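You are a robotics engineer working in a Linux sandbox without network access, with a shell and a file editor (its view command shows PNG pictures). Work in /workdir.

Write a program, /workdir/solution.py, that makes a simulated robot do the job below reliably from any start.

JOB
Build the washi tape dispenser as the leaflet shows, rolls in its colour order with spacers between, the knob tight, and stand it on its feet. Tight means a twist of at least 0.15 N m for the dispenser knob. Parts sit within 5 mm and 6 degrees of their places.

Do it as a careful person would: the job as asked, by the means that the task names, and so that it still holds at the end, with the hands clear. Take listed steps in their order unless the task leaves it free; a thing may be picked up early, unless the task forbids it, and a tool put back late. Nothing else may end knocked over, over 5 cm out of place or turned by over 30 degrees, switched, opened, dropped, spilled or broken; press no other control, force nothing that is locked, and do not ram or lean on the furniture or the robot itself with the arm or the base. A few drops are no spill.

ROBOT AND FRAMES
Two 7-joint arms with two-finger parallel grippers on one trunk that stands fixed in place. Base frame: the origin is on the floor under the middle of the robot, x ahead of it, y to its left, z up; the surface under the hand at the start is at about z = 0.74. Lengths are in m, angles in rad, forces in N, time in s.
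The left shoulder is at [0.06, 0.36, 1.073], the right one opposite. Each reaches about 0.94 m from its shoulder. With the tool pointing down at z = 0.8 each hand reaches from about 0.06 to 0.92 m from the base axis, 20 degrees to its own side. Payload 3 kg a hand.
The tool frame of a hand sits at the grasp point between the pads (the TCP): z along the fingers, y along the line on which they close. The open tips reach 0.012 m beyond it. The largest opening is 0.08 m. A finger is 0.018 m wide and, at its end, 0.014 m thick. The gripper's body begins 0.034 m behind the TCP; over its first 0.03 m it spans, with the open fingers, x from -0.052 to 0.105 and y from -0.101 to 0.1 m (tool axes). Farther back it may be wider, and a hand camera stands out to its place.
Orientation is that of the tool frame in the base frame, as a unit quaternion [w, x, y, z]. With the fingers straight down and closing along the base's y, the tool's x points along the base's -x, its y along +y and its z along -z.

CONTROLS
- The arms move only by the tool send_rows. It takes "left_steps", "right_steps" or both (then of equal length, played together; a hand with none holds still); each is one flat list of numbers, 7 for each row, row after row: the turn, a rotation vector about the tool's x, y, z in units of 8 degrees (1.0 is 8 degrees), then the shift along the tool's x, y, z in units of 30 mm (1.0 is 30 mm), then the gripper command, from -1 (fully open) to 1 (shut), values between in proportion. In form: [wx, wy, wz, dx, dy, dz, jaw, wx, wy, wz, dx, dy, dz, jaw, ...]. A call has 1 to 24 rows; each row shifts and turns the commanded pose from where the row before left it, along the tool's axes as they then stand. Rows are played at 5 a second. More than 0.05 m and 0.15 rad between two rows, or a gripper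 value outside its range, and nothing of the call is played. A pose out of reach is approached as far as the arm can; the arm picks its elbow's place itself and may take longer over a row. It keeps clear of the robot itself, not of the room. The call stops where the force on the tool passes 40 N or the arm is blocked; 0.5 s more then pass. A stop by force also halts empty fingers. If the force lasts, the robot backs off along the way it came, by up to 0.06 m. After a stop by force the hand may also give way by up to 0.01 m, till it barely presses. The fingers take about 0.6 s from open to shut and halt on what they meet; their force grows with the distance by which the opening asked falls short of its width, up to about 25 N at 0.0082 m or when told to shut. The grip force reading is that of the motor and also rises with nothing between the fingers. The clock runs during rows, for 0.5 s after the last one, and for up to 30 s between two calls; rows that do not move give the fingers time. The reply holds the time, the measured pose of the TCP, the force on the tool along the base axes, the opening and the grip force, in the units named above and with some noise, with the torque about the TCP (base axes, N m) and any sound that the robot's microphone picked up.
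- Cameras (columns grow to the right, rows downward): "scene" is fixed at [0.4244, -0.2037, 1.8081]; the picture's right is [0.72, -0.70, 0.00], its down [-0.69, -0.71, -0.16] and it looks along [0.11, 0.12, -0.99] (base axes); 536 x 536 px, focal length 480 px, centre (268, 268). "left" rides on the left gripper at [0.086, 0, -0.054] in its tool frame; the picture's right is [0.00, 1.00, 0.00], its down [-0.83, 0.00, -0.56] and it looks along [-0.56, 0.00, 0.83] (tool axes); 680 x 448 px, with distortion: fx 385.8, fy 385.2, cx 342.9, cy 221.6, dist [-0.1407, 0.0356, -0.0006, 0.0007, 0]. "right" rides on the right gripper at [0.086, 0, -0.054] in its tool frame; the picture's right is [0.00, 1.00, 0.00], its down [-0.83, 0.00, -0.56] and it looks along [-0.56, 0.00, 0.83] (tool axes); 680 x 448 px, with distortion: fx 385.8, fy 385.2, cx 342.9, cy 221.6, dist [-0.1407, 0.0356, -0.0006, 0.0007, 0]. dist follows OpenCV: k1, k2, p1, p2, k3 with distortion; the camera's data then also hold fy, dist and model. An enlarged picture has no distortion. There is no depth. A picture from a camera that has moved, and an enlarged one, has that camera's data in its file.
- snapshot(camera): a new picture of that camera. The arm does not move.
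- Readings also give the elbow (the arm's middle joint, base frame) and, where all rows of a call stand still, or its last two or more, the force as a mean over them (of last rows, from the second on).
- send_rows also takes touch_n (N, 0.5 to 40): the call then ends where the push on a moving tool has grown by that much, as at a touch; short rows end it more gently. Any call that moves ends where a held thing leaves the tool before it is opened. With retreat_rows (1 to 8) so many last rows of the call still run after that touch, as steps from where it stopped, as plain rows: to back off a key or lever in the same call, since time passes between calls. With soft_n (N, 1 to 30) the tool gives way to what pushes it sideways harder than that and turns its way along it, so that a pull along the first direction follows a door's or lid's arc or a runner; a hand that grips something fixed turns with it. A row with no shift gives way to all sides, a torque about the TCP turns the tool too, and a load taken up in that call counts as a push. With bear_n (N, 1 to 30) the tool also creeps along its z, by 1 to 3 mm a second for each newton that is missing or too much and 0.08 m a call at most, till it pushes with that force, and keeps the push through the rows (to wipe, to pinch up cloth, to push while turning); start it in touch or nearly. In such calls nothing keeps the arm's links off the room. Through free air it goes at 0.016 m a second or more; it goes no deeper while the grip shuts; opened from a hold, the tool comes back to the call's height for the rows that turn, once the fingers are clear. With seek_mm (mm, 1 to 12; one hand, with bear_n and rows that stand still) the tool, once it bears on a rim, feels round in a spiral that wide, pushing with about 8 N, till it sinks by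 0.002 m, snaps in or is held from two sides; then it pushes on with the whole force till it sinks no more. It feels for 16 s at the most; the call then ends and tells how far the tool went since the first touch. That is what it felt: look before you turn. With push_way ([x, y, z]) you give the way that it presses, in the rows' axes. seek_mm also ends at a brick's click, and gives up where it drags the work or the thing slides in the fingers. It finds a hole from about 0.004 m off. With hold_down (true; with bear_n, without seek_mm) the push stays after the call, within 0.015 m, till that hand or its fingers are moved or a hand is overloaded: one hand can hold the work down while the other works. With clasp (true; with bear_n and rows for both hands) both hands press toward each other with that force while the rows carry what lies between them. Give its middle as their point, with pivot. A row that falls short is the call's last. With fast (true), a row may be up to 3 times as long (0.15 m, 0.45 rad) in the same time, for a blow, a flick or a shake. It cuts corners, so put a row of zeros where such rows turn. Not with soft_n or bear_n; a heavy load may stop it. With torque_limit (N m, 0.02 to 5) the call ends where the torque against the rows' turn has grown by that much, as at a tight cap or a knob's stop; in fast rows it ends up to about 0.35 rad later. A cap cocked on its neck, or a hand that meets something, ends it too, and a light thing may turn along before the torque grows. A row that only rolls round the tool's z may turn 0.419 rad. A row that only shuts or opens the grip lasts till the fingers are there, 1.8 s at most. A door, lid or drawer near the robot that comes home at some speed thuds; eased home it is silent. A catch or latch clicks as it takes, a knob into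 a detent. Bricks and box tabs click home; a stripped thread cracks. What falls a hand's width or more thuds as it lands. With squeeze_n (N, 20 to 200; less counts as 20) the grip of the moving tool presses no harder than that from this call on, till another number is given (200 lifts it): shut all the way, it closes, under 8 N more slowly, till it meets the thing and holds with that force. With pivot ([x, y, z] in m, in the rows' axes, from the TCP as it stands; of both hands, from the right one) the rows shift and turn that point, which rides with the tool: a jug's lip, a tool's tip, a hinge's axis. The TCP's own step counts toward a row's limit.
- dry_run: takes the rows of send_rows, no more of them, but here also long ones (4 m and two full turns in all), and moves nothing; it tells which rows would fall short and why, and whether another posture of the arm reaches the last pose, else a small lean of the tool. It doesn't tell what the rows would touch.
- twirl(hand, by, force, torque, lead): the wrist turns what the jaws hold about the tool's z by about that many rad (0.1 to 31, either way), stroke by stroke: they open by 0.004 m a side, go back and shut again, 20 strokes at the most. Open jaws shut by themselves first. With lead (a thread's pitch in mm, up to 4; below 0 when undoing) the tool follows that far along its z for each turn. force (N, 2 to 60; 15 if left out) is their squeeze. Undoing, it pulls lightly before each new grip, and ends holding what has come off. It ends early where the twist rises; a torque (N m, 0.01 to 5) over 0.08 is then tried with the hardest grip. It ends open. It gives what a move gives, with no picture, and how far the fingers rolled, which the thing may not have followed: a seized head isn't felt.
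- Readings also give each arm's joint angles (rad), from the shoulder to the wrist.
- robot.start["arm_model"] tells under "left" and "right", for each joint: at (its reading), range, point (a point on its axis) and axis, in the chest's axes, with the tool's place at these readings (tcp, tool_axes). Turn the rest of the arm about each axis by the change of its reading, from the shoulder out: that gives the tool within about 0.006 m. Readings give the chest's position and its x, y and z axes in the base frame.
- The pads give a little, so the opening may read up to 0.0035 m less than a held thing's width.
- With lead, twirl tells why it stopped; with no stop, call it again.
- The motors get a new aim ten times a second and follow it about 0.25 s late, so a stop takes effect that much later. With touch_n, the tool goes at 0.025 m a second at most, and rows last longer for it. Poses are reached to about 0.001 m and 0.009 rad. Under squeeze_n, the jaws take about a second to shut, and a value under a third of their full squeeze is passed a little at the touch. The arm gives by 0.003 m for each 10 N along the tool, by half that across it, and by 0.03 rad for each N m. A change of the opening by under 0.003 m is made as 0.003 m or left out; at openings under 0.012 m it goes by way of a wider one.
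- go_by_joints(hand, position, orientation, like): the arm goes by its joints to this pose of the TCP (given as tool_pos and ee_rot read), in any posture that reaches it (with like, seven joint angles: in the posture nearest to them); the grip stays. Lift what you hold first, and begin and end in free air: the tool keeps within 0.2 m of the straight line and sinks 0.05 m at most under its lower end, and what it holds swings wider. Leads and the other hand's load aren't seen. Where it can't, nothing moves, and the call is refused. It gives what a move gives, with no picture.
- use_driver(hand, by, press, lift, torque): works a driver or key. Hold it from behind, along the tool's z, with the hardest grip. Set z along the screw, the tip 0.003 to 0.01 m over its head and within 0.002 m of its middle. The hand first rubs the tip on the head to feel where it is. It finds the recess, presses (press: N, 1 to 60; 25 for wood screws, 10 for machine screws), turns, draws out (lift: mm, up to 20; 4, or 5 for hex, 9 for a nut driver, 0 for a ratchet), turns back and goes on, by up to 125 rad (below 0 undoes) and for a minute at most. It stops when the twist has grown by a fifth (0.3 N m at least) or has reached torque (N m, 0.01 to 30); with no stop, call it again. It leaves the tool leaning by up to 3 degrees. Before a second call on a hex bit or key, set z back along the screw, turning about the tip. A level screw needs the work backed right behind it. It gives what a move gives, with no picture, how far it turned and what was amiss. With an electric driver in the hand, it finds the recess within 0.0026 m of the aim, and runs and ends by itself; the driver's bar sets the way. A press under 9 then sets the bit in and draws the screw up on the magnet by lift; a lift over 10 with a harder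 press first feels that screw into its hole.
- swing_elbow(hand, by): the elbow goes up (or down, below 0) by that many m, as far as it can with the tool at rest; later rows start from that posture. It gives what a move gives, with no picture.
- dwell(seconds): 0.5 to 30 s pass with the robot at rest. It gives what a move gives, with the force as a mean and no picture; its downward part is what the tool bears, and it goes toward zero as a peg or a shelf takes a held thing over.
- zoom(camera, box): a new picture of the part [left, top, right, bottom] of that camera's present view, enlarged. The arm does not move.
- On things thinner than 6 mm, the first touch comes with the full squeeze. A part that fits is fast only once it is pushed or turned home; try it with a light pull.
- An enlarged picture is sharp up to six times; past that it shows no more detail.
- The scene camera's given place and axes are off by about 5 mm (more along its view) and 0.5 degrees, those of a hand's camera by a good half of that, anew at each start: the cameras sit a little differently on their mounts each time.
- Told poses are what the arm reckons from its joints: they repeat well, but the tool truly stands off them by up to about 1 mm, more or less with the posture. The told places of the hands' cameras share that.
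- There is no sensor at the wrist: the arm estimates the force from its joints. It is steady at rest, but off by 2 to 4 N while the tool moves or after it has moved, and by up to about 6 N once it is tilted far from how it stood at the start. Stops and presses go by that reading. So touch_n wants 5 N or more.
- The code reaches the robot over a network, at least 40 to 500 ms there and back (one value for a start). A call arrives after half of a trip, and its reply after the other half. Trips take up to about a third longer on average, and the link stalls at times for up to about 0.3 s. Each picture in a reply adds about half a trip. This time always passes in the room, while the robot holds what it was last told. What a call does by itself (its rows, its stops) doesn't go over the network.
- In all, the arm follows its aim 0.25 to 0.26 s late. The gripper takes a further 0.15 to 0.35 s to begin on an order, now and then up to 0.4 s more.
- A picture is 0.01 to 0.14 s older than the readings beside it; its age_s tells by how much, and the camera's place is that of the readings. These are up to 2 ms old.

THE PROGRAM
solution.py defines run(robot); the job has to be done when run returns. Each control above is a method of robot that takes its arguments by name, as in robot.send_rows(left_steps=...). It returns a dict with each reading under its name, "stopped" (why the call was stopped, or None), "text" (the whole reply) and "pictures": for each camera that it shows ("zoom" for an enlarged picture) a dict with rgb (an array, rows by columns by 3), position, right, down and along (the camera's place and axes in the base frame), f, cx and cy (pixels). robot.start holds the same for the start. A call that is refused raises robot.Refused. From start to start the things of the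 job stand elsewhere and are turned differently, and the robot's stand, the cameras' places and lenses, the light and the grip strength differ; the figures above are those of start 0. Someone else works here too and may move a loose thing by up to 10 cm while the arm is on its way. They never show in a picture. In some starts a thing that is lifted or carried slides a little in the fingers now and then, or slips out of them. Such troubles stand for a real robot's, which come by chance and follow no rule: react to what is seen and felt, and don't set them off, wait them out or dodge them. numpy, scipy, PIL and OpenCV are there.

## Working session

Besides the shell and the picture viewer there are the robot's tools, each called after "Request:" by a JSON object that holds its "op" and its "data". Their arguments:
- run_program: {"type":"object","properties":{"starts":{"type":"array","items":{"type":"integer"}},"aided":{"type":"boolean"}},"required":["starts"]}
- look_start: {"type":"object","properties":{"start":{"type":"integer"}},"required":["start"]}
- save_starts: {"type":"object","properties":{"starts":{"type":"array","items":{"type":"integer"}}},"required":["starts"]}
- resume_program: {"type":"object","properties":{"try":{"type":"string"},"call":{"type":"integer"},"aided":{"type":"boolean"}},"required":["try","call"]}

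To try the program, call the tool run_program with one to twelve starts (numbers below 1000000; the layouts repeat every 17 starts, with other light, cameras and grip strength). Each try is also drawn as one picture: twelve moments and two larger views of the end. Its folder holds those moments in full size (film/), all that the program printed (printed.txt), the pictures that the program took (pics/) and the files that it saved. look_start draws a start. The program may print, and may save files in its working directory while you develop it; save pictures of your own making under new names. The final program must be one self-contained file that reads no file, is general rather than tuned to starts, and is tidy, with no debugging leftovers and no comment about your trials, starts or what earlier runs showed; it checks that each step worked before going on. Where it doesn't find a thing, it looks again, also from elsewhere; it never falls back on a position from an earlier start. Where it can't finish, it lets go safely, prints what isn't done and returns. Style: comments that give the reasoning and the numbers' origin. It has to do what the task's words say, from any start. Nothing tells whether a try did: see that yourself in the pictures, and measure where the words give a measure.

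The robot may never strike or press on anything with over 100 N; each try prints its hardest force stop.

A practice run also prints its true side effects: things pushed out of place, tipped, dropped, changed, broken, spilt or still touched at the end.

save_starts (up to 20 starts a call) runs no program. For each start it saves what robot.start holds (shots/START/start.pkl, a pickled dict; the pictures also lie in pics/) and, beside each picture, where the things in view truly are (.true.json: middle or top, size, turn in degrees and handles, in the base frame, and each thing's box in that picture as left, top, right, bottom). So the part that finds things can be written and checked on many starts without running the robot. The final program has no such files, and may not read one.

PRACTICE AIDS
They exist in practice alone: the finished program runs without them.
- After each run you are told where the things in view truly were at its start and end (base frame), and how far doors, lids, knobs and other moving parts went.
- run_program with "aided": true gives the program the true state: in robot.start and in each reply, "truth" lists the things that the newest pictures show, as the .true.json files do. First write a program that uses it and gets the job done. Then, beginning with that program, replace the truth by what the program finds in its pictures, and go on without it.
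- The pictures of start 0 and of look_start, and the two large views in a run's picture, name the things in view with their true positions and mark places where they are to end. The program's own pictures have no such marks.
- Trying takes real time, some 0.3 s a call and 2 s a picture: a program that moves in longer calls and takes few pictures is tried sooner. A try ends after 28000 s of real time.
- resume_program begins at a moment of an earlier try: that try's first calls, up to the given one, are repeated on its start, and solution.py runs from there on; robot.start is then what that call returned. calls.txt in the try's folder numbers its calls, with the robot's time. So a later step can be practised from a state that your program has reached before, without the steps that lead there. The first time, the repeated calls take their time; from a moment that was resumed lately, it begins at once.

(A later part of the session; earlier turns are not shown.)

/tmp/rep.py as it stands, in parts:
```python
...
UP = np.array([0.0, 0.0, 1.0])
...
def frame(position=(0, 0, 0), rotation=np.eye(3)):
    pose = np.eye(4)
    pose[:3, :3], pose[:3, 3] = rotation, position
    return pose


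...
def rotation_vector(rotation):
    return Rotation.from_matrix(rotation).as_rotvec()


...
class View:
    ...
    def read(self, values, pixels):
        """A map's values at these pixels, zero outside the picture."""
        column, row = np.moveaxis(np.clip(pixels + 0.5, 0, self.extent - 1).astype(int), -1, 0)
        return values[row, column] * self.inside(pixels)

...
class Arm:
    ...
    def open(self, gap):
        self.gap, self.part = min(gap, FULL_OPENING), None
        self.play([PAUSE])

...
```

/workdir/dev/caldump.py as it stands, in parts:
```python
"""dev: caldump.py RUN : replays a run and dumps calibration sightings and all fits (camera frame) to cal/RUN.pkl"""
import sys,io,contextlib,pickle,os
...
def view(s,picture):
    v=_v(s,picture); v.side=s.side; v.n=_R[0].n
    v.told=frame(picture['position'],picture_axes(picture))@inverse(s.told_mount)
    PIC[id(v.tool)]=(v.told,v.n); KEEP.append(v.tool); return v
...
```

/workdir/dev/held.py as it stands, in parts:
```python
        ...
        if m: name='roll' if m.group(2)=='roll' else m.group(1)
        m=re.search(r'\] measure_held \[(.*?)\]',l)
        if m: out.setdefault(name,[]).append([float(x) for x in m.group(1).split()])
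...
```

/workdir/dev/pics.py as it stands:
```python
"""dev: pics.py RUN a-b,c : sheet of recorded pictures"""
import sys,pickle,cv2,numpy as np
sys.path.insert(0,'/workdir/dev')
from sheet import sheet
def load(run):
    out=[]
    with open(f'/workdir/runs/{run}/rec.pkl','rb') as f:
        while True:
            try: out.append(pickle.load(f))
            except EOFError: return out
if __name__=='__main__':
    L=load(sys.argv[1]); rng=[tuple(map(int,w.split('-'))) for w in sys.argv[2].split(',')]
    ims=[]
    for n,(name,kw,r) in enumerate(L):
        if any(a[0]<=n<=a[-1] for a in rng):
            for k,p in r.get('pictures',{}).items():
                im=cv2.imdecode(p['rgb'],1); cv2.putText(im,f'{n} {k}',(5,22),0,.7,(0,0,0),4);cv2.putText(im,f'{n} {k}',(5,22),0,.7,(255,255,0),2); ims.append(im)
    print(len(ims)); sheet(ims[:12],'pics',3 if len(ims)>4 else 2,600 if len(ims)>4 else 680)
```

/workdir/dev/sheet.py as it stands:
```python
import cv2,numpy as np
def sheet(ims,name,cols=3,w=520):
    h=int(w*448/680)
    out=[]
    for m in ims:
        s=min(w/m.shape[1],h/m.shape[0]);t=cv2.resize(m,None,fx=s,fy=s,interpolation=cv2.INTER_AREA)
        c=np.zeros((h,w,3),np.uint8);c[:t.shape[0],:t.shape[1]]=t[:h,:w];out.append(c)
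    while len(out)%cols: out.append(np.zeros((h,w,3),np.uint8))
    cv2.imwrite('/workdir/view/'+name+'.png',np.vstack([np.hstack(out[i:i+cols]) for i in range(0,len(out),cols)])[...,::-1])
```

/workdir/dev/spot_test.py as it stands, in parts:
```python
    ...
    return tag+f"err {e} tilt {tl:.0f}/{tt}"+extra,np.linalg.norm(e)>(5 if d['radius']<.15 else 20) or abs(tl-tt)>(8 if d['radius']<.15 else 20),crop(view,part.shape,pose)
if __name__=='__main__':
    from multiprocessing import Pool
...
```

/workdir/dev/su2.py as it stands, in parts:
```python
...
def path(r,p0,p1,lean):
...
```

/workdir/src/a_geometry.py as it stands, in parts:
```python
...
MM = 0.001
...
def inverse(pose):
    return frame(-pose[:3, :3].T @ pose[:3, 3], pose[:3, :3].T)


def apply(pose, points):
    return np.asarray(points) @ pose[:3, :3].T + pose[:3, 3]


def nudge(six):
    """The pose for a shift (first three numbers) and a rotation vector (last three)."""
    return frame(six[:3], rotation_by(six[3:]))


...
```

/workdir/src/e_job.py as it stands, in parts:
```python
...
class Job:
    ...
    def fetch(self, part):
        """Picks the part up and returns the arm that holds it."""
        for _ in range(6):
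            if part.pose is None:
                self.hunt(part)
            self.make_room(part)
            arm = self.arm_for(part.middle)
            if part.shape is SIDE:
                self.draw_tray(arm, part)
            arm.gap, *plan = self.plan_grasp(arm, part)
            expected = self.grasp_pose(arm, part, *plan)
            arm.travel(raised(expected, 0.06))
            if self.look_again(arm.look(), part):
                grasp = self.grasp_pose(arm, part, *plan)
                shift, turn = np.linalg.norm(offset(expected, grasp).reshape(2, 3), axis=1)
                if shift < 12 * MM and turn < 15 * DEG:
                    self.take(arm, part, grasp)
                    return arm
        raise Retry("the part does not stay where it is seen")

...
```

View /workdir/view/rep.png

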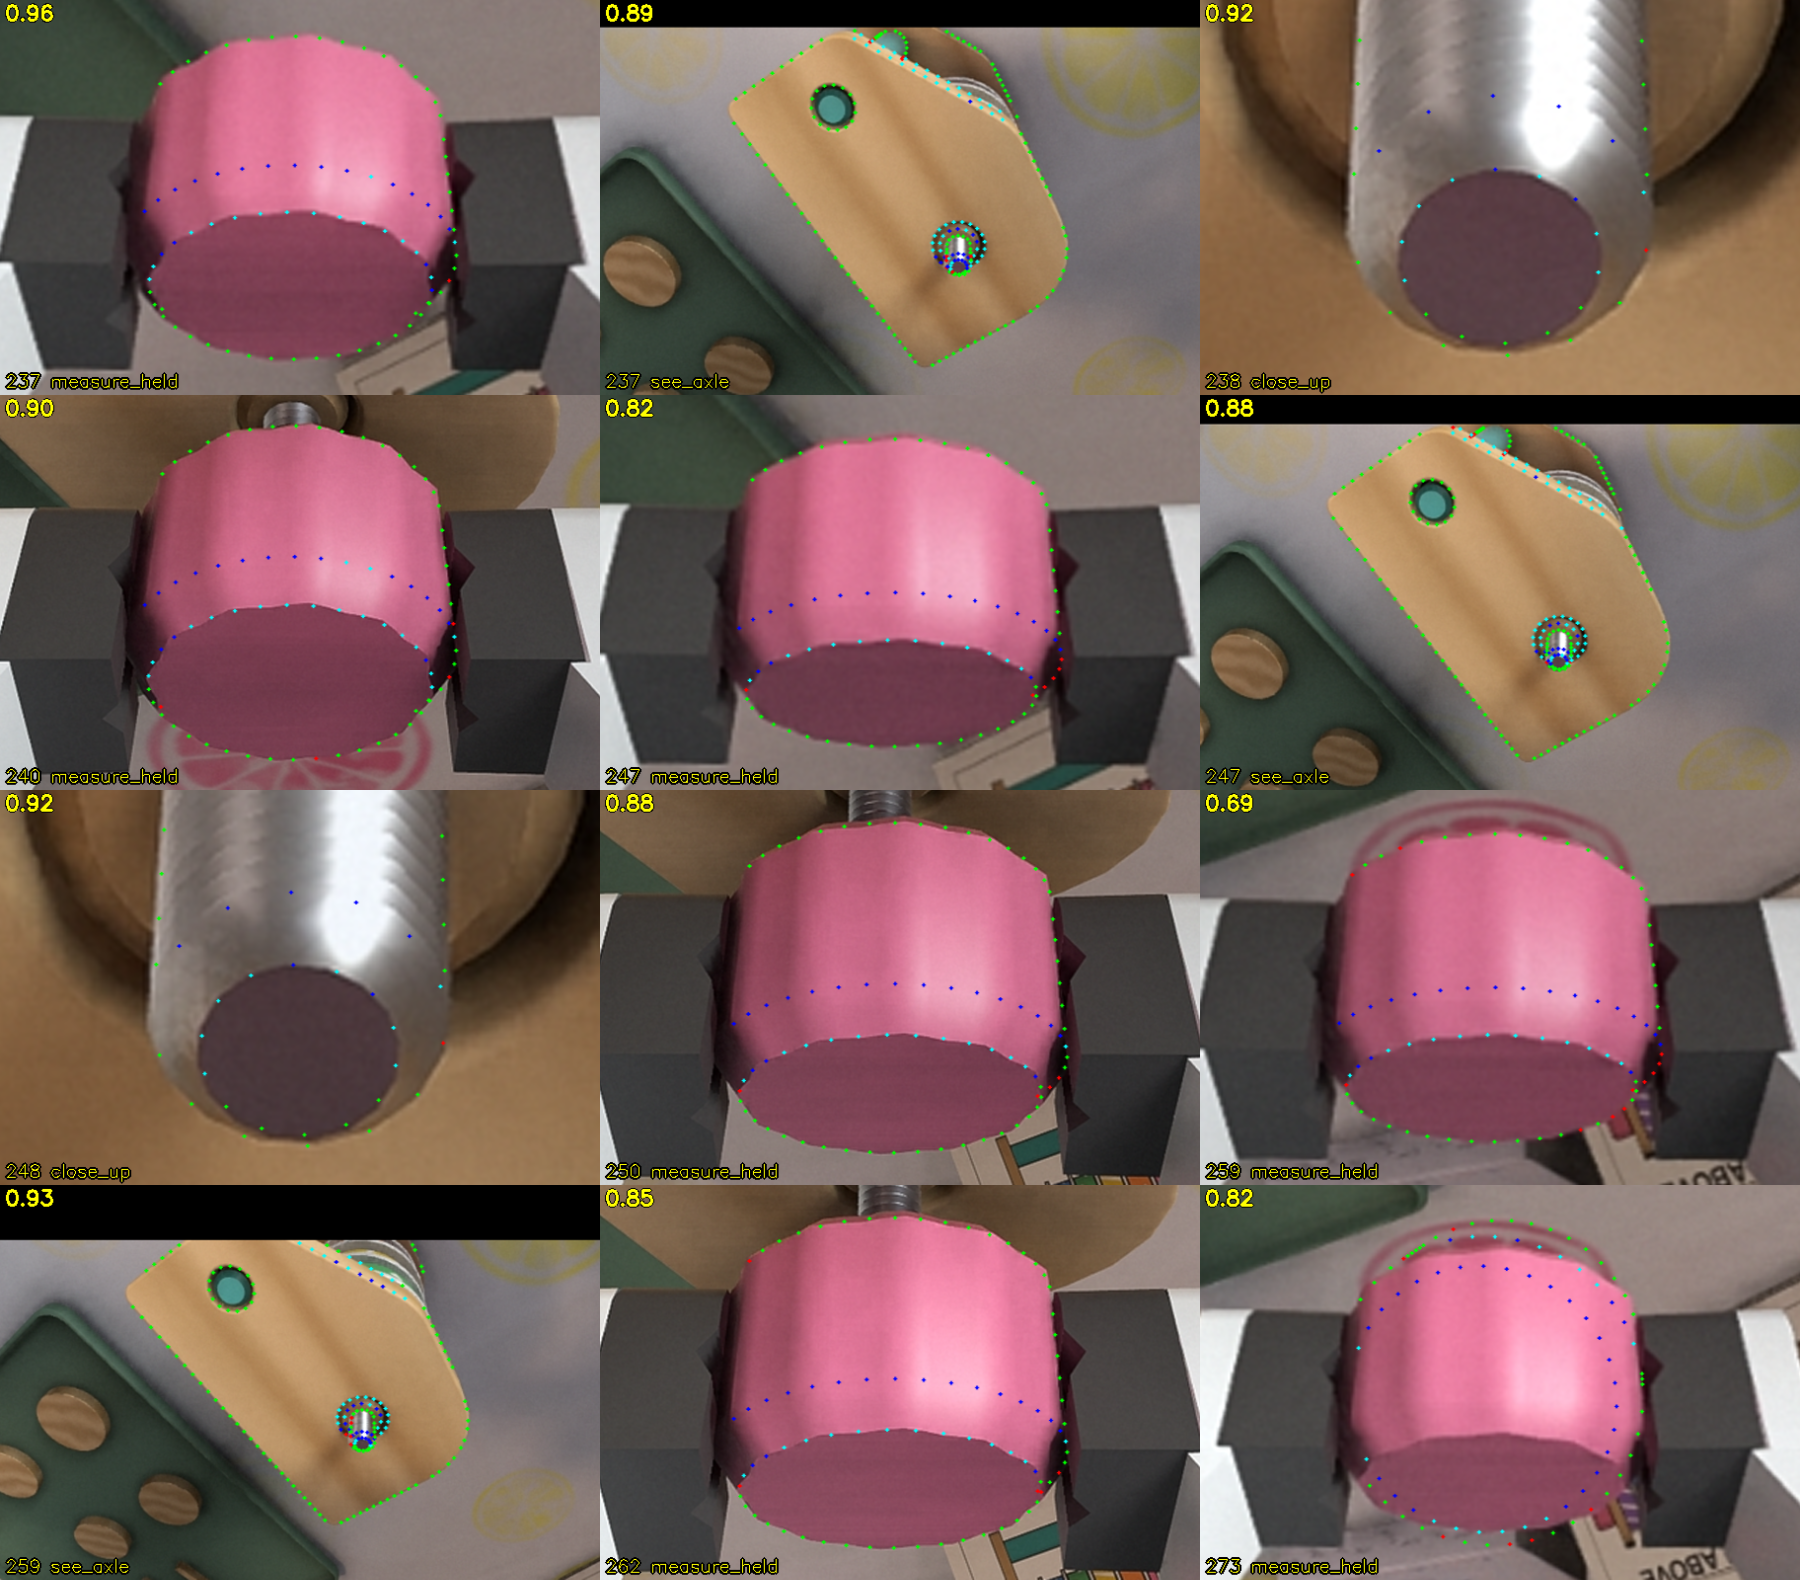

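```bash
cd /workdir && cat > dev/calstudy.py <<'E'
import sys,glob,pickle,numpy as np
exec(open('/workdir/src/a_geometry.py').read())
np.set_printoptions(precision=2,suppress=True,linewidth=200,sign=' ',floatmode='fixed')
D={f[13:-4]:pickle.load(open(f,'rb')) for f in sorted(glob.glob('/workdir/cal/*.pkl'))}
def ba(c,told=True,vs=(0,0),sig=0.2,size=0,prior=(3,3,3,5,5,5),views=None):
    S=[s for s in c['sightings']]; ns=sorted({s[4] for s in S}); m=c['middles']; nm=2*len(m)
    if views is not None: S=[s for s in S if ns.index(s[4]) in views]
    idx=np.array([s[0] for s in S]); vi=np.array([ns.index(s[4]) for s in S]); seen=np.array([s[2] for s in S])
    tools={ns.index(s[4]):(s[3] if told else s[1]) for s in S}
    nv=6*len(ns) if vs[0] else 0
    spread=np.r_[[vs[0]]*3,[vs[1]]*3]
    def res(v):
        mount=c['told_mount']@nudge(v[:6]*MM); places=m+v[6:6+nm].reshape(-1,2)@np.eye(2,3)*MM
        e=np.zeros((len(S),3))
        for k,t in tools.items():
            if nv: t=t@nudge(v[6+nm+6*k:][:6]*spread*MM)
            e[vi==k]=apply(inverse(t@mount),places[idx[vi==k]])
        r=((e-seen*(e[:,2:]/seen[:,2:]))[:,:2]/(sig*MM)).ravel()
        return np.r_[r,v[:6]/prior,v[6+nm:]]
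    v=np.zeros(6+nm+nv)
    for loss in('soft_l1','cauchy'): v=least_squares(res,v,loss=loss,f_scale=2.0).x
    return c['told_mount']@nudge(v[:6]*MM), np.median(abs(res(v)[:2*len(S)]))*sig, v[6+nm:].reshape(-1,6)*spread if nv else None
def on_height(cam,seen,z):
    d=cam[:3,:3]@seen; return cam[:3,3]+d*(z-cam[2,3])/d[2]
def check(d,side,mount):
    """in-hand direction against near look: height error of the camera implied by each ring"""
    out=[]
    for t in d['takes']:
        if t['side']!=side or t['lost'] or not('roll' in t['name'] or 'spacer' in t['name']): continue
        near=[f for f in d['fits'] if f['n']<t['n'] and f['caller']=='look_again'][-1]
        held=[f for f in d['fits'] if f['n']>t['n'] and f['caller']=='measure_held']
        if not held: continue
        held=held[0]
        z=apply(t['pose'],t['middle'])[2]
        p=on_height(near['told']@mount,apply(near['cam'],near['middle']),z)
        inh=apply(inverse(t['tool']),p)
        s=apply(held['cam'],held['middle'])
        q=on_height(mount,s,inh[2]); free=apply(mount,s)
        out.append(np.r_[q[0]-inh[0],q[1],(free-inh)[[0,2]]]/MM)
    return np.median(out,0)
if __name__=='__main__':
    variants={'old':dict(told=False),'told':{}, 'nuis':dict(vs=(0.4,0.7),sig=0.12)}
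    R={k:[] for k in variants}
    for name,d in D.items():
        for side in('left','right'):
            line=f'{name[2:].replace("_start","_")} {side[0]}'
            for k,kw in variants.items():
                mount,r,nu=ba(d['cal'][side],**kw); ch=check(d,side,mount); R[k].append(ch)
                line+=f' | {mount[:3,3]/MM} {r:.2f} {ch[:2]}'
            print(line)
    for k in R:
        for s in (0,1): print(k,s,np.mean(R[k][s::2],0),np.std(R[k][s::2],0))
E
python dev/calstudy.py
```

```text
3_101 l | [ 85.33   0.34 -53.48] 0.13 [-0.17  0.47] | [ 84.91   0.48 -53.43] 0.08 [-0.13  0.20] | [ 84.89   0.75 -53.50] 0.02 [-0.18  0.30]
3_101 r | [ 85.68  -0.74 -50.64] 0.07 [ 0.37 -0.15] | [ 86.64   1.27 -51.08] 0.07 [ 0.02  1.86] | [ 86.15   1.34 -50.90] 0.02 [ 0.17  1.96]
3_102 l | [ 90.90   3.51 -57.58] 0.14 [ 0.09  0.93] | [ 90.53   3.52 -59.55] 0.10 [-1.17  0.74] | [ 89.02   3.10 -57.33] 0.04 [ 0.24  0.38]
3_102 r | [ 86.16   1.56 -50.65] 0.12 [ 0.13  0.66] | [ 85.32   0.71 -52.62] 0.07 [-1.41  0.06] | [ 85.55   0.77 -52.27] 0.03 [-1.14  0.05]
3_103 l | [ 84.00   0.17 -53.67] 0.08 [ 0.23 -0.74] | [ 85.32   0.26 -54.17] 0.12 [-0.11 -0.82] | [ 84.79   0.66 -53.89] 0.04 [ 0.08 -0.55]
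3_103 r | [ 82.95  -1.64 -50.12] 0.06 [ 0.43  0.04] | [ 84.25  -0.91 -51.08] 0.06 [-0.32  0.96] | [ 84.54  -0.57 -51.05] 0.02 [-0.30  1.16]
3_104 l | [ 86.91  -0.91 -52.28] 0.10 [ 0.87  0.57] | [ 86.33  -1.56 -53.25] 0.12 [ 0.18  0.18] | [ 86.10  -1.32 -53.63] 0.05 [-0.09  0.34]
3_104 r | [ 87.49  -0.06 -56.50] 0.14 [-1.73 -0.65] | [ 85.25  -0.20 -54.20] 0.10 [-0.12 -0.94] | [ 85.51   0.07 -55.23] 0.03 [-0.85 -0.64]
3_105 l | [ 89.26   1.26 -58.23] 0.09 [-0.19  0.31] | [ 88.96   0.27 -58.29] 0.08 [-0.22 -0.07] | [ 88.76   0.62 -58.26] 0.03 [-0.21  0.23]
3_105 r | [ 86.07   1.57 -52.88] 0.10 [-0.06 -0.19] | [ 84.81   0.11 -53.36] 0.06 [-0.43 -1.38] | [ 85.13   0.06 -53.24] 0.02 [-0.34 -1.40]
3_106 l | [ 84.82   1.89 -48.54] 0.11 [ 0.63  0.65] | [ 84.97   2.20 -49.16] 0.07 [ 0.15  0.93] | [ 85.07   2.14 -49.53] 0.03 [-0.14  0.89]
3_106 r | [ 84.15  -0.57 -52.99] 0.15 [-0.77  0.49] | [ 82.55  -2.31 -52.62] 0.06 [-0.49 -0.93] | [ 82.64  -2.48 -52.71] 0.02 [-0.56 -1.01]
3_107 l | [ 87.32   0.12 -58.77] 0.06 [ 0.11 -0.02] | [ 87.52  -0.76 -59.55] 0.09 [-0.39 -0.76] | [ 87.34  -0.50 -59.11] 0.02 [-0.11 -0.45]
3_107 r | [ 86.64   0.80 -51.97] 0.06 [-1.13 -0.05] | [ 86.27  -0.82 -50.52] 0.13 [ 0.01 -1.27] | [ 87.95  -0.55 -51.92] 0.02 [-1.12 -1.28]
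3_108 l | [ 83.27  -2.54 -56.69] 0.13 [ 0.77 -1.08] | [ 83.09  -1.48 -56.87] 0.11 [ 0.67 -0.74] | [ 83.33  -1.37 -57.34] 0.04 [ 0.36 -0.46]
3_108 r | [ 84.55  -0.78 -52.35] 0.08 [ 1.29 -0.47] | [ 86.52  -1.19 -52.64] 0.09 [ 1.07 -0.78] | [ 86.22  -0.44 -53.61] 0.03 [ 0.33 -0.49]
3_109 l | [ 86.50   2.13 -51.86] 0.11 [ 1.09  0.23] | [ 86.88   1.60 -52.66] 0.11 [ 0.52 -0.12] | [ 87.18   1.35 -53.09] 0.04 [ 0.20 -0.39]
3_109 r | [ 86.44  -0.60 -55.75] 0.10 [ 0.11  0.50] | [ 88.75   1.05 -56.45] 0.09 [-0.39  1.64] | [ 88.04  -0.09 -56.33] 0.03 [-0.30  0.91]
3_110 l | [ 88.39   2.41 -54.01] 0.14 [ 0.77 -0.15] | [ 88.17   2.13 -53.77] 0.13 [ 0.94 -0.40] | [ 88.33   1.88 -54.78] 0.03 [ 0.22 -0.58]
3_110 r | [ 88.58   2.17 -54.81] 0.06 [-0.07  0.37] | [ 90.79   1.50 -56.46] 0.08 [-1.31  0.00] | [ 90.34   1.39 -55.62] 0.02 [-0.68 -0.13]
3_111 l | [ 84.40   0.97 -50.13] 0.08 [ 0.83  0.23] | [ 84.89   0.98 -50.62] 0.09 [ 0.47  0.13] | [ 85.00   1.07 -51.01] 0.03 [ 0.18  0.20]
3_111 r | [ 82.79  -1.10 -52.63] 0.09 [-0.33  0.18] | [ 81.45  -1.44 -53.94] 0.12 [-1.31  0.46] | [ 81.91  -0.92 -53.69] 0.02 [-1.13  0.46]
3_112 l | [ 90.44   0.09 -57.45] 0.12 [ 0.18 -0.55] | [ 89.92   0.35 -57.29] 0.07 [ 0.28 -0.71] | [ 89.89   0.58 -57.30] 0.03 [ 0.27 -0.64]
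3_112 r | [ 85.82  -0.27 -52.13] 0.12 [-0.39 -0.04] | [ 87.40  -0.95 -51.99] 0.05 [-0.30 -0.71] | [ 87.23  -0.49 -52.24] 0.02 [-0.49 -0.31]
4_101 l | [ 83.68   0.97 -52.76] 0.15 [ 0.74  0.32] | [ 84.90   0.93 -53.48] 0.06 [ 0.24  0.37] | [ 84.90   0.81 -53.49] 0.02 [ 0.23  0.30]
4_101 r | [ 86.06  -0.29 -51.10] 0.08 [ 0.31  0.08] | [ 85.65   1.25 -50.35] 0.08 [ 0.92  1.80] | [ 86.08   1.17 -50.75] 0.02 [ 0.59  1.80]
4_104 l | [ 86.12  -1.15 -53.27] 0.09 [ 0.39  0.44] | [ 86.10  -1.76 -53.34] 0.10 [ 0.34  0.10] | [ 85.75  -1.14 -53.89] 0.05 [-0.04  0.41]
4_104 r | [ 87.11   0.90 -55.58] 0.08 [-0.84  0.13] | [ 85.67  -0.38 -55.52] 0.11 [-0.77 -1.01] | [ 85.98  -0.01 -55.34] 0.02 [-0.66 -0.59]
4_107 l | [ 88.04  -0.07 -59.29] 0.06 [-0.10 -0.13] | [ 87.64  -0.75 -59.73] 0.08 [-0.39 -0.61] | [ 87.44  -0.54 -59.31] 0.03 [-0.12 -0.48]
4_107 r | [ 86.66   0.78 -52.03] 0.07 [-1.42 -0.11] | [ 87.15  -0.61 -51.42] 0.12 [-0.93 -1.41] | [ 87.82  -0.90 -51.84] 0.03 [-1.28 -1.63]
4_108 l | [ 83.48  -3.43 -56.96] 0.15 [ 0.53 -1.74] | [ 83.40  -3.52 -56.83] 0.14 [ 0.61 -1.77] | [ 83.39  -1.62 -56.76] 0.05 [ 0.66 -0.56]
4_108 r | [ 86.43  -0.10 -53.83] 0.10 [-0.40 -0.08] | [ 87.68  -1.08 -54.14] 0.16 [-0.63 -0.53] | [ 86.22  -0.26 -53.11] 0.02 [ 0.16 -0.20]
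4_110 l | [ 89.11   1.82 -55.00] 0.09 [-0.12 -0.35] | [ 88.88   2.45 -54.85] 0.11 [-0.02 -0.28] | [ 88.46   2.29 -54.80] 0.04 [ 0.02 -0.38]
4_110 r | [ 88.92   1.63 -55.81] 0.06 [-1.10  0.01] | [ 90.19   1.50 -56.06] 0.06 [-1.30 -0.08] | [ 90.25   1.24 -55.56] 0.02 [-0.93 -0.15]
4_112 l | [ 92.17  -0.49 -60.76] 0.16 [-2.14 -1.21] | [ 90.15  -0.04 -57.82] 0.10 [-0.23 -0.94] | [ 89.66   0.30 -57.13] 0.03 [ 0.23 -0.77]
4_112 r | [ 85.19  -1.47 -51.56] 0.15 [-0.51 -0.88] | [ 86.56  -0.91 -52.40] 0.06 [-1.15 -0.42] | [ 86.98  -0.48 -52.25] 0.02 [-1.04 -0.19]
old 0 [ 0.25 -0.10 -0.64  0.64] [ 0.70  0.70  0.72  0.95]
old 1 [-0.34 -0.01 -0.21 -0.07] [ 0.73  0.38  0.66  0.59]
told 0 [ 0.10 -0.25 -0.54  0.47] [ 0.48  0.64  0.36  0.52]
told 1 [-0.49 -0.15 -0.07 -0.27] [ 0.70  1.05  0.84  0.72]
nuis 0 [ 0.10 -0.12 -0.62  0.54] [ 0.22  0.48  0.38  0.25]
nuis 1 [-0.53 -0.09 -0.01 -0.33] [ 0.54  0.99  0.62  0.45]
```

```bash
cd /workdir && cat > /tmp/t.py <<'E'
import sys; sys.path.insert(0,'/workdir/dev')
from calstudy import *
for name in ('023_start101','024_start101','023_start107','024_start107'):
    for side in ('left','right'):
        c=D[name]['cal'][side]; seen={}
        for s in c['sightings']: seen[s[4]]=(s[3][:3,3]-s[1][:3,3])/MM
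        print(name,side,(c['told_mount'][:3,3]/MM),*[v for v in seen.values()])
        m,r,nu=ba(c,vs=(0.4,0.7),sig=0.12); print('      nuis',*nu[:,:3])
for name in ('023_start101','024_start101'):
  for side in ('left','right'):
    a=np.array([(f['told'][:3,3]-f['tool'][:3,3])/MM for f in D[name]['fits'] if f['side']==side]); print(name,side,a.mean(0),a.std(0))
    for c in sorted({f['caller'] for f in D[name]['fits']}):
        a=np.array([(f['told'][:3,3]-f['tool'][:3,3])/MM for f in D[name]['fits'] if f['side']==side and f['caller']==c])
        if len(a): print('    ',c,len(a),a.mean(0),a.std(0))
E
python /tmp/t.py
```

```text
023_start101 left [ 86.70   0.10 -55.00] [ 0.72 -0.36 -0.93] [-0.17  0.31 -0.28] [-0.25  0.36 -0.36] [-0.13 -0.26 -0.47] [ 0.21 -0.79  0.58] [-0.02 -0.17 -0.33]
      nuis [ 0.10 -0.03 -0.11] [-0.03  0.09 -0.02] [ 0.10 -0.20  0.26] [-0.26  0.31 -0.14] [-0.01 -0.00  0.02] [ 0.06 -0.13  0.03]
023_start101 right [ 86.70   1.70 -54.60] [-0.21 -0.03  0.45] [ 1.23  2.26 -0.04] [ 0.66  0.64 -0.66] [ 0.14 -0.49  0.18] [-1.90  0.20  0.16] [ 0.06 -0.36  0.11]
      nuis [ 0.07 -0.02 -0.02] [ 0.04  0.07  0.17] [ 0.03 -0.38  0.01] [-0.12  0.61 -0.61] [-0.10 -0.06  0.14] [ 0.08 -0.08  0.15]
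024_start101 left [ 86.70   0.10 -55.00] [ 0.57 -0.18 -0.90] [-0.85 -0.06 -0.65] [-0.35  0.37  0.38] [-0.10 -1.15 -0.10] [-0.92 -0.53  0.04] [ 0.11 -0.30 -0.07]
      nuis [ 0.05 -0.04 -0.04] [-0.00 -0.05 -0.00] [ 0.00 -0.14  0.14] [ 0.16  0.30 -0.11] [-0.21 -0.02  0.00] [-0.04 -0.00  0.04]
024_start101 right [ 86.70   1.70 -54.60] [-0.15 -0.12  0.17] [ 1.26  1.96 -0.62] [ 1.14  0.31 -0.69] [ 0.33  0.47  0.35] [-1.69 -0.25  0.29] [-0.03 -0.28  0.08]
      nuis [-0.02  0.01 -0.04] [-0.06  0.08 -0.00] [ 0.21  0.07  0.02] [-0.14 -0.29 -0.17] [ 0.14  0.08  0.25] [-0.13  0.01  0.02]
023_start107 left [ 86.10  -0.40 -55.10] [ 0.45 -0.44 -0.34] [-0.15 -0.49 -0.38] [ 0.14  0.09  0.02] [ 0.27 -0.53 -0.48] [ 0.58 -0.56  0.07] [ 0.27 -0.08 -0.34]
      nuis [ 0.14  0.28  0.06] [-0.02 -0.02 -0.01] [-0.12 -0.36 -0.05] [-0.01  0.10 -0.04] [-0.05 -0.01  0.10] [ 0.08 -0.02 -0.10]
023_start107 right [ 87.10  -0.87 -54.50] [-0.66  0.25 -0.09] [-2.14 -0.34 -0.26] [-0.51 -0.08  0.50] [-0.12 -0.39 -0.37] [-0.01 -1.62  0.24] [-0.46  0.27 -0.04]
      nuis [-0.13 -0.26  0.05] [-0.01 -0.02 -0.34] [ 0.10  0.31 -0.07] [ 0.28  0.11  0.16] [ 0.08  0.00  0.34] [-0.32 -0.12 -0.09]
024_start107 left [ 86.10  -0.40 -55.10] [ 0.19 -0.12 -0.28] [ 0.02 -0.18 -0.56] [-0.20  0.47 -0.10] [ 0.32 -0.24 -0.07] [ 0.42 -0.35 -0.00] [-0.10 -0.00 -0.45]
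      nuis [ 0.10  0.13  0.04] [-0.02  0.03 -0.23] [-0.35 -0.40 -0.04] [ 0.20  0.08  0.20] [-0.01  0.02  0.09] [ 0.05  0.07 -0.12]
024_start107 right [ 87.10  -0.87 -54.50] [-0.34  0.02  0.02] [-2.30  0.02 -0.17] [-0.59 -0.18  0.38] [ 0.06  0.55 -0.21] [ 0.34 -1.54  0.47] [-0.30  0.12  0.14]
      nuis [ 0.02 -0.06 -0.01] [ 0.04 -0.04 -0.24] [-0.12  0.33 -0.45] [ 0.06 -0.43  0.50] [ 0.17 -0.06  0.32] [-0.16  0.23 -0.02]
023_start101 left [-0.24 -0.25 -0.07] [ 0.38  0.34  0.31]
     close_up 2 [-0.01  0.19  0.22] [ 0.08  0.28  0.11]
     is_seated 8 [-0.05 -0.46  0.13] [ 0.27  0.26  0.25]
     look_again 8 [-0.20 -0.34 -0.35] [ 0.38  0.14  0.32]
     measure_held 11 [-0.13 -0.29 -0.08] [ 0.14  0.23  0.27]
     see_axle 14 [-0.12 -0.30 -0.12] [ 0.27  0.37  0.33]
     stroke 9 [-0.85  0.05  0.03] [ 0.24  0.34  0.13]
023_start101 right [ 0.76  0.78 -0.06] [ 0.83  0.72  0.37]
     close_up 2 [-0.30 -0.00 -0.36] [ 0.00  0.00  0.00]
     is_seated 6 [ 0.91  0.51  0.34] [ 0.30  0.45  0.36]
     is_standing 1 [ 0.72  1.17 -0.31] [ 0.00  0.00  0.00]
     look_again 6 [ 0.44  0.41 -0.11] [ 1.22  0.48  0.23]
     measure_held 7 [ 0.95  1.06 -0.16] [ 0.67  0.82  0.32]
     see_axle 6 [ 1.07  1.30 -0.18] [ 0.65  0.62  0.34]
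024_start101 left [-0.25 -0.30 -0.06] [ 0.39  0.28  0.31]
     close_up 2 [-0.30 -0.27  0.04] [ 0.11  0.15  0.06]
     is_seated 8 [ 0.00 -0.45  0.21] [ 0.24  0.20  0.41]
     look_again 8 [-0.14 -0.25 -0.29] [ 0.17  0.16  0.28]
     measure_held 11 [-0.10 -0.33 -0.10] [ 0.26  0.19  0.18]
     see_axle 15 [-0.14 -0.33 -0.18] [ 0.30  0.24  0.30]
     stroke 14 [-0.70 -0.21  0.05] [ 0.39  0.40  0.17]
024_start101 right [ 0.47  0.66  0.04] [ 1.07  0.68  0.48]
     close_up 2 [-0.05  0.11  1.06] [ 0.00  0.00  0.00]
     fit_fallen 3 [-0.75  0.34  0.16] [ 1.13  0.63  0.47]
     is_seated 6 [ 0.91  0.24  0.43] [ 0.37  0.40  0.24]
     locate_tilted 3 [-0.75  0.34  0.16] [ 1.13  0.63  0.47]
     look_again 6 [ 0.29  0.45 -0.01] [ 1.24  0.32  0.15]
     measure_held 7 [ 0.93  1.09 -0.33] [ 0.66  0.72  0.24]
     see_axle 6 [ 1.06  1.32 -0.34] [ 0.62  0.47  0.26]
```

```bash
cd /workdir && cat > /tmp/t.py <<'E'
import sys; sys.path.insert(0,'/workdir/dev')
from calstudy import *
from pics import load
def axes(p): return Rotation.from_matrix(np.array([p["right"],p["down"],p["along"]]).T).as_matrix()
for name in ('023_start101','024_start101','023_start107','024_start107','023_start104','024_start104','023_start102','023_start112'):
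    L=load(name)
    for side in ('left','right'):
        A=[];Y=[];Rr=[];last=None;R0=None
        for n,(call,kw,r) in enumerate(L):
            if side+'_tool_pos' in r:
                w,x,y,z=r[side+'_ee_rot']; last=frame(r[side+'_tool_pos'],Rotation.from_quat([x,y,z,w]).as_matrix())
            p=r['pictures'].get(side) or (r['pictures'].get('zoom') if kw.get('camera')==side else None)
            if p:
                if R0 is None: R0=last[:3,:3].T@axes(p)
                Rt=axes(p)@R0.T
                A.append(np.hstack([Rt,np.eye(3)])); Y.append((np.array(p['position'])-last[:3,3])/MM); Rr.append(rotation_vector(Rt@last[:3,:3].T)/MM)
        A=np.vstack(A);Y=np.hstack(Y);Rr=np.hstack(Rr)
        v=np.linalg.lstsq(A,Y,rcond=None)[0]; u=np.linalg.lstsq(A,Rr,rcond=None)[0]
        print(name,side[0],len(Y)//3,'m',v[:3],'b',v[3:],'res',(Y-A@v).reshape(-1,3).std(0),'| rot',u[:3],u[3:],(Rr-A@u).reshape(-1,3).std(0))
E
python /tmp/t.py
```

```text
023_start101 l 53 m [ 86.18   0.04 -54.66] b [-0.51 -0.12  0.24] res [ 0.28  0.26  0.34] | rot [ 0.78 -0.39 -2.21] [ 0.14  0.53 -1.61] [ 0.83  0.95  1.31]
023_start101 r 30 m [ 86.26  -0.01 -53.85] b [-0.45  1.55  0.74] res [ 0.24  0.25  0.36] | rot [ 0.37 -0.42 -2.77] [ 0.29  0.40 -2.33] [ 0.95  0.77  1.45]
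024_start101 l 66 m [ 86.22   0.08 -53.21] b [-0.54 -0.20  1.71] res [ 0.25  0.19  0.33] | rot [ 0.86 -0.56 -1.63] [ 0.34  0.22 -1.28] [ 0.79  0.71  1.04]
024_start101 r 32 m [ 86.28   0.00 -55.49] b [-0.46  1.47 -0.83] res [ 0.19  0.23  0.45] | rot [ 0.17 -0.84 -3.74] [ 0.19  0.55 -3.67] [ 1.08  1.05  1.65]
023_start107 l 53 m [ 86.15   0.03 -54.22] b [ 0.23 -0.43  0.68] res [ 0.17  0.21  0.25] | rot [-0.91 -0.55 -0.14] [-0.76  0.07 -0.51] [ 0.70  0.89  0.83]
023_start107 r 35 m [ 86.31   0.09 -54.50] b [-1.10 -0.93  0.03] res [ 0.18  0.23  0.34] | rot [-1.59  0.51  2.83] [-0.73  0.27  2.45] [ 0.80  1.01  1.08]
024_start107 l 43 m [ 86.23  -0.02 -54.26] b [ 0.28 -0.40  0.63] res [ 0.18  0.19  0.25] | rot [-0.61  0.10  0.97] [-0.67 -0.25  0.74] [ 0.88  0.94  0.94]
024_start107 r 34 m [ 86.27   0.04 -55.39] b [-1.09 -0.89 -0.85] res [ 0.24  0.23  0.23] | rot [-1.43  0.65 -0.01] [-0.87 -0.18 -0.32] [ 0.90  0.79  1.13]
023_start104 l 53 m [ 86.28  -0.09 -54.01] b [ 0.37  0.32  0.69] res [ 0.21  0.16  0.30] | rot [-0.42  1.02 -1.60] [-0.71  0.35 -2.59] [ 0.82  0.78  1.35]
023_start104 r 33 m [ 86.21   0.15 -54.75] b [ 0.94 -0.93 -0.19] res [ 0.24  0.25  0.27] | rot [-0.63 -0.41 -2.71] [-0.36  0.28 -1.74] [ 1.04  1.02  1.69]
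024_start104 l 64 m [ 86.30  -0.07 -54.18] b [ 0.33  0.30  0.59] res [ 0.22  0.19  0.35] | rot [ 0.03  0.98  0.04] [-0.72  0.70 -1.37] [ 0.92  0.89  1.39]
024_start104 r 32 m [ 86.17   0.05 -55.06] b [ 0.92 -0.89 -0.50] res [ 0.26  0.33  0.30] | rot [-0.81 -0.73 -1.78] [-0.15  0.51 -0.89] [ 1.33  1.18  2.49]
023_start102 l 51 m [ 86.25  -0.03 -54.74] b [ 0.20  0.51  0.08] res [ 0.30  0.20  0.35] | rot [ 1.00  0.91 -0.36] [ 1.24 -1.36 -0.77] [ 0.79  0.75  1.04]
023_start102 r 32 m [ 86.51  -0.10 -53.90] b [ 1.39 -0.17  0.43] res [ 0.22  0.17  0.50] | rot [ 1.77  2.48  2.54] [ 1.71 -1.14  2.46] [ 1.08  1.03  1.25]
023_start112 l 53 m [ 86.21   0.08 -54.35] b [-0.00 -0.43  0.38] res [ 0.22  0.26  0.44] | rot [-1.99 -0.63  0.53] [-1.60  0.25  0.47] [ 1.07  1.12  2.05]
023_start112 r 32 m [ 86.30   0.09 -55.12] b [-1.04 -0.25 -0.79] res [ 0.20  0.29  0.35] | rot [-1.68 -0.15  2.42] [-1.56  0.48  1.80] [ 1.15  0.94  2.00]
```

```bash
cd /workdir && cat > /tmp/t.py <<'E'
import sys,copy; sys.path.insert(0,'/workdir/dev')
from calstudy import *
M=np.array([86.25,0,-54.5])*MM
def convert(d,mode):
    d=copy.deepcopy(d)
    for side in('left','right'):
        c=d['cal'][side]; tm=c['told_mount']
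        def cam(t): return (t@tm)[:3,3]-t[:3,:3]@M
        b=np.mean([cam(s[3])-s[1][:3,3] for s in c['sightings']],0)
        def fix(told,tool): return tool if mode=='A' else frame(cam(told)-b,told[:3,:3])
        c['sightings']=[(i,t,s,fix(told,t),n) for i,t,s,told,n in c['sightings']]
        for f in d['fits']:
            if f['side']==side: f['told']=fix(f['told'],f['tool'])
        c['told_mount']=frame(M,tm[:3,:3])
    return d
if __name__=='__main__':
  for mode in 'AB':
    DD={k:convert(d,mode) for k,d in D.items()}
    for kw in (dict(),dict(vs=(0.4,0.7),sig=0.12),dict(vs=(0.4,0.7),sig=0.06),dict(vs=(0.4,0.3),sig=0.06),dict(vs=(0.3,1.5),sig=0.06),dict(vs=(1,1),sig=0.06)):
        out=[];ms={}
        for name,d in DD.items():
            for side in('left','right'):
                mount,r,nu=ba(d['cal'][side],**kw); out.append(np.r_[check(d,side,mount),r,np.sqrt((nu[:,:3]**2).mean()) if nu is not None else 0]); ms[name,side]=mount[:3,3]/MM
        rep=np.array([ms[k]-ms['023'+k[0][3:],k[1]] for k in ms if k[0][:3]=='024'])
        print(mode,kw,'\n     L',np.mean(out[::2],0),np.std(out[::2],0)[:4],'R',np.mean(out[1::2],0),np.std(out[1::2],0)[:4],'rep',np.sqrt((rep**2).mean(0)/2))
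E
cp /tmp/t.py dev/calstudy2.py; time python /tmp/t.py
```

```text
A {} 
     L [ 0.36 -0.10 -0.56  0.65  0.11  0.00] [ 0.74  0.70  0.63  0.95] R [-0.23 -0.01 -0.11 -0.07  0.09  0.00] [ 0.64  0.38  0.33  0.59] rep [ 0.70  0.47  0.87]
A {'vs': (0.4, 0.7), 'sig': 0.12} 
     L [ 0.36  0.02 -0.69  0.76  0.04  0.22] [ 0.40  0.33  0.42  0.54] R [-0.31  0.04 -0.01 -0.18  0.02  0.18] [ 0.46  0.24  0.28  0.39] rep [ 0.22  0.21  0.36]
A {'vs': (0.4, 0.7), 'sig': 0.06} 
     L [ 0.37  0.06 -0.70  0.77  0.03  0.24] [ 0.41  0.28  0.44  0.56] R [-0.29  0.06 -0.02 -0.16  0.02  0.20] [ 0.45  0.20  0.27  0.39] rep [ 0.20  0.24  0.34]
A {'vs': (0.4, 0.3), 'sig': 0.06} 
     L [ 0.38  0.02 -0.71  0.79  0.03  0.25] [ 0.41  0.31  0.43  0.56] R [-0.27  0.01 -0.03 -0.14  0.02  0.21] [ 0.46  0.23  0.27  0.39] rep [ 0.21  0.29  0.34]
A {'vs': (0.3, 1.5), 'sig': 0.06} 
     L [ 0.38  0.11 -0.70  0.77  0.02  0.21] [ 0.44  0.27  0.43  0.58] R [-0.29  0.09 -0.02 -0.16  0.02  0.16] [ 0.44  0.18  0.27  0.39] rep [ 0.17  0.17  0.33]
A {'vs': (1, 1), 'sig': 0.06} 
     L [ 0.56  0.07 -0.93  1.09  0.02  0.30] [ 0.59  0.24  0.79  0.98] R [-0.45  0.10  0.13 -0.36  0.02  0.23] [ 0.56  0.22  0.47  0.60] rep [ 0.18  0.25  0.28]
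B {} 
     L [ 0.18 -0.18 -0.63  0.59  0.09  0.00] [ 0.47  0.45  0.33  0.48] R [-0.41 -0.08 -0.10 -0.23  0.09  0.00] [ 0.53  0.39  0.54  0.65] rep [ 0.46  0.44  0.56]
B {'vs': (0.4, 0.7), 'sig': 0.12} 
     L [ 0.17 -0.05 -0.69  0.64  0.03  0.16] [ 0.27  0.21  0.34  0.32] R [-0.46 -0.03 -0.04 -0.29  0.02  0.18] [ 0.32  0.27  0.37  0.42] rep [ 0.15  0.15  0.22]
B {'vs': (0.4, 0.7), 'sig': 0.06} 
     L [ 0.18 -0.02 -0.69  0.64  0.03  0.17] [ 0.27  0.19  0.35  0.33] R [-0.44 -0.00 -0.05 -0.28  0.02  0.19] [ 0.32  0.20  0.37  0.42] rep [ 0.15  0.18  0.25]
B {'vs': (0.4, 0.3), 'sig': 0.06} 
     L [ 0.19 -0.05 -0.71  0.66  0.03  0.19] [ 0.28  0.22  0.34  0.34] R [-0.43 -0.05 -0.06 -0.26  0.02  0.20] [ 0.32  0.23  0.36  0.41] rep [ 0.15  0.21  0.24]
B {'vs': (0.3, 1.5), 'sig': 0.06} 
     L [ 0.15  0.02 -0.65  0.59  0.02  0.14] [ 0.27  0.17  0.35  0.32] R [-0.43  0.05 -0.05 -0.27  0.02  0.14] [ 0.32  0.14  0.38  0.44] rep [ 0.17  0.16  0.30]
B {'vs': (1, 1), 'sig': 0.06} 
     L [ 0.42  0.00 -0.96  1.03  0.02  0.23] [ 0.56  0.19  0.65  0.83] R [-0.59  0.04  0.09 -0.47  0.02  0.22] [ 0.44  0.20  0.54  0.64] rep [ 0.14  0.18  0.20]
real	1m1.251s
user	1m59.760s
sys	0m0.055s
```

```bash
cd /workdir && cat > /tmp/t.py <<'E'
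import sys,copy; sys.path.insert(0,'/workdir/dev')
from calstudy2 import *
for name,d in D.items():
    d=convert(d,'B'); line=name[2:].replace('_start','_')
    mounts={s:ba(d['cal'][s],vs=(0.3,1.2),sig=0.08)[0] for s in('left','right')}
    for kind in('knob','rail','side'):
        t=[t for t in d['takes'] if t['name']==kind][0]; mount=mounts[t['side']]
        near=[f for f in d['fits'] if f['n']<t['n'] and f['caller']=='look_again'][-1]
        held=[f for f in d['fits'] if f['n']>t['n'] and f['caller']=='measure_held'][:3 if kind=='rail' else 2]
        pt=t['middle'] if kind!='rail' else UP*0.09
        z=apply(t['pose'],pt)[2]
        p=on_height(near['told']@mount,apply(near['cam'],pt),z); inh=apply(inverse(t['tool']),p)
        s=apply(held[-1]['cam'],pt); q=on_height(mount,s,inh[2]); free=apply(mount,s)
        np.set_printoptions(precision=1)
        line+=f" | {kind} dir{(q[0]-inh[0])/MM: .1f} free{np.array([free[0]-inh[0],free[1],free[2]-inh[2]])/MM} tilt{np.degrees((mount@held[-1]['cam'])[0,2]-(inverse(t['tool'])@t['pose'])[0,2]): .1f}"
    print(line)
E
python /tmp/t.py
```

```text
3_101 | knob dir 0.0 free[-0.5  0.2  0.4] tilt-0.1 | rail dir-0.0 free[-0.7  0.2  0.6] tilt-0.1 | side dir 4.1 free[ 2.7  0.3  1.0] tilt 0.6
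3_102 | knob dir 5.3 free[-0.3  0.1  4.1] tilt-0.4 | rail dir 0.1 free[-1.0  0.0  0.9] tilt-0.2 | side dir 5.0 free[ 2.3  0.3  2.0] tilt 0.5
3_103 | knob dir-0.6 free[-0.1 -0.2 -0.3] tilt-0.2 | rail dir-0.2 free[-0.2  0.0  0.0] tilt-0.1 | side dir 8.3 free[ 5.2  0.1  2.4] tilt 0.6
3_104 | knob dir 0.3 free[-0.3  0.4  0.4] tilt-0.4 | rail dir-0.3 free[-1.2  0.3  0.7] tilt-0.0 | side dir 0.8 free[-0.6  0.1  1.0] tilt 0.3
3_105 | knob dir 0.4 free[ 0.1  0.1  0.3] tilt-0.2 | rail dir 0.4 free[-0.6 -0.0  0.8] tilt 0.0 | side dir 0.2 free[-0.2 -0.3  0.3] tilt 0.3
3_106 | knob dir 0.2 free[ 0.1  0.1  0.0] tilt-0.3 | rail dir-0.0 free[-0.7  0.1  0.5] tilt-0.1 | side dir-0.6 free[-1.0  0.3  0.3] tilt 0.4
3_107 | knob dir 0.6 free[ 1.0  0.2 -0.3] tilt-0.3 | rail dir-0.4 free[-0.4  0.1  0.1] tilt-0.1 | side dir-0.3 free[-0.3 -0.3  0.0] tilt 0.4
3_108 | knob dir-0.1 free[ 0.2 -0.1 -0.3] tilt-0.2 | rail dir-0.9 free[-0.3 -0.1 -0.5] tilt-0.3 | side dir 7.4 free[ 4.3 -0.2  2.5] tilt 1.1
3_109 | knob dir 0.5 free[ 0.1 -0.1  0.3] tilt-0.5 | rail dir-0.3 free[-1.0 -0.2  0.5] tilt-0.1 | side dir 8.8 free[ 5.4  0.2  2.9] tilt 1.2
3_110 | knob dir 0.8 free[ 0.5 -0.2  0.2] tilt-0.5 | rail dir 0.4 free[-0.2 -0.2  0.5] tilt-0.2 | side dir-0.0 free[-0.0  0.2 -0.0] tilt 0.3
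3_111 | knob dir 0.2 free[-0.0 -0.3  0.2] tilt-0.3 | rail dir-0.3 free[-0.7 -0.2  0.3] tilt-0.1 | side dir 0.7 free[-0.1  0.1  0.6] tilt 0.5
3_112 | knob dir 0.8 free[ 1.1 -0.1 -0.2] tilt-0.3 | rail dir 0.9 free[ 0.4  0.0  0.4] tilt-0.0 | side dir-0.2 free[-0.2 -0.1  0.0] tilt 0.4
4_101 | knob dir 0.3 free[-0.0  0.2  0.2] tilt-0.2 | rail dir 0.1 free[-0.6  0.2  0.6] tilt-0.0 | side dir 3.1 free[ 1.5  0.2  1.2] tilt 6.7
4_104 | knob dir-0.0 free[-0.1  0.4  0.0] tilt-0.5 | rail dir-0.2 free[-0.8  0.3  0.4] tilt-0.1 | side dir-0.0 free[-1.0  0.1  0.7] tilt 0.2
4_107 | knob dir-0.3 free[ 0.6  0.1 -0.7] tilt-0.2 | rail dir-0.2 free[-0.3  0.1  0.0] tilt-0.0 | side dir 0.2 free[ 0.5 -0.4 -0.2] tilt 0.4
4_108 | knob dir 0.9 free[ 0.3 -0.2  0.5] tilt-0.2 | rail dir 0.2 free[-0.4 -0.1  0.6] tilt-0.0 | side dir 0.6 free[-1.4  0.0  1.4] tilt 0.4
4_110 | knob dir-0.1 free[-0.2  0.1  0.0] tilt-0.2 | rail dir 0.1 free[ 0.1  0.1 -0.0] tilt-0.2 | side dir-0.4 free[-0.7  0.0  0.2] tilt 0.3
4_112 | knob dir 0.5 free[ 0.3 -0.2  0.1] tilt-0.5 | rail dir 0.9 free[ 0.1 -0.1  0.6] tilt-0.1 | side dir-0.0 free[-0.2 -0.0  0.2] tilt 0.4
```

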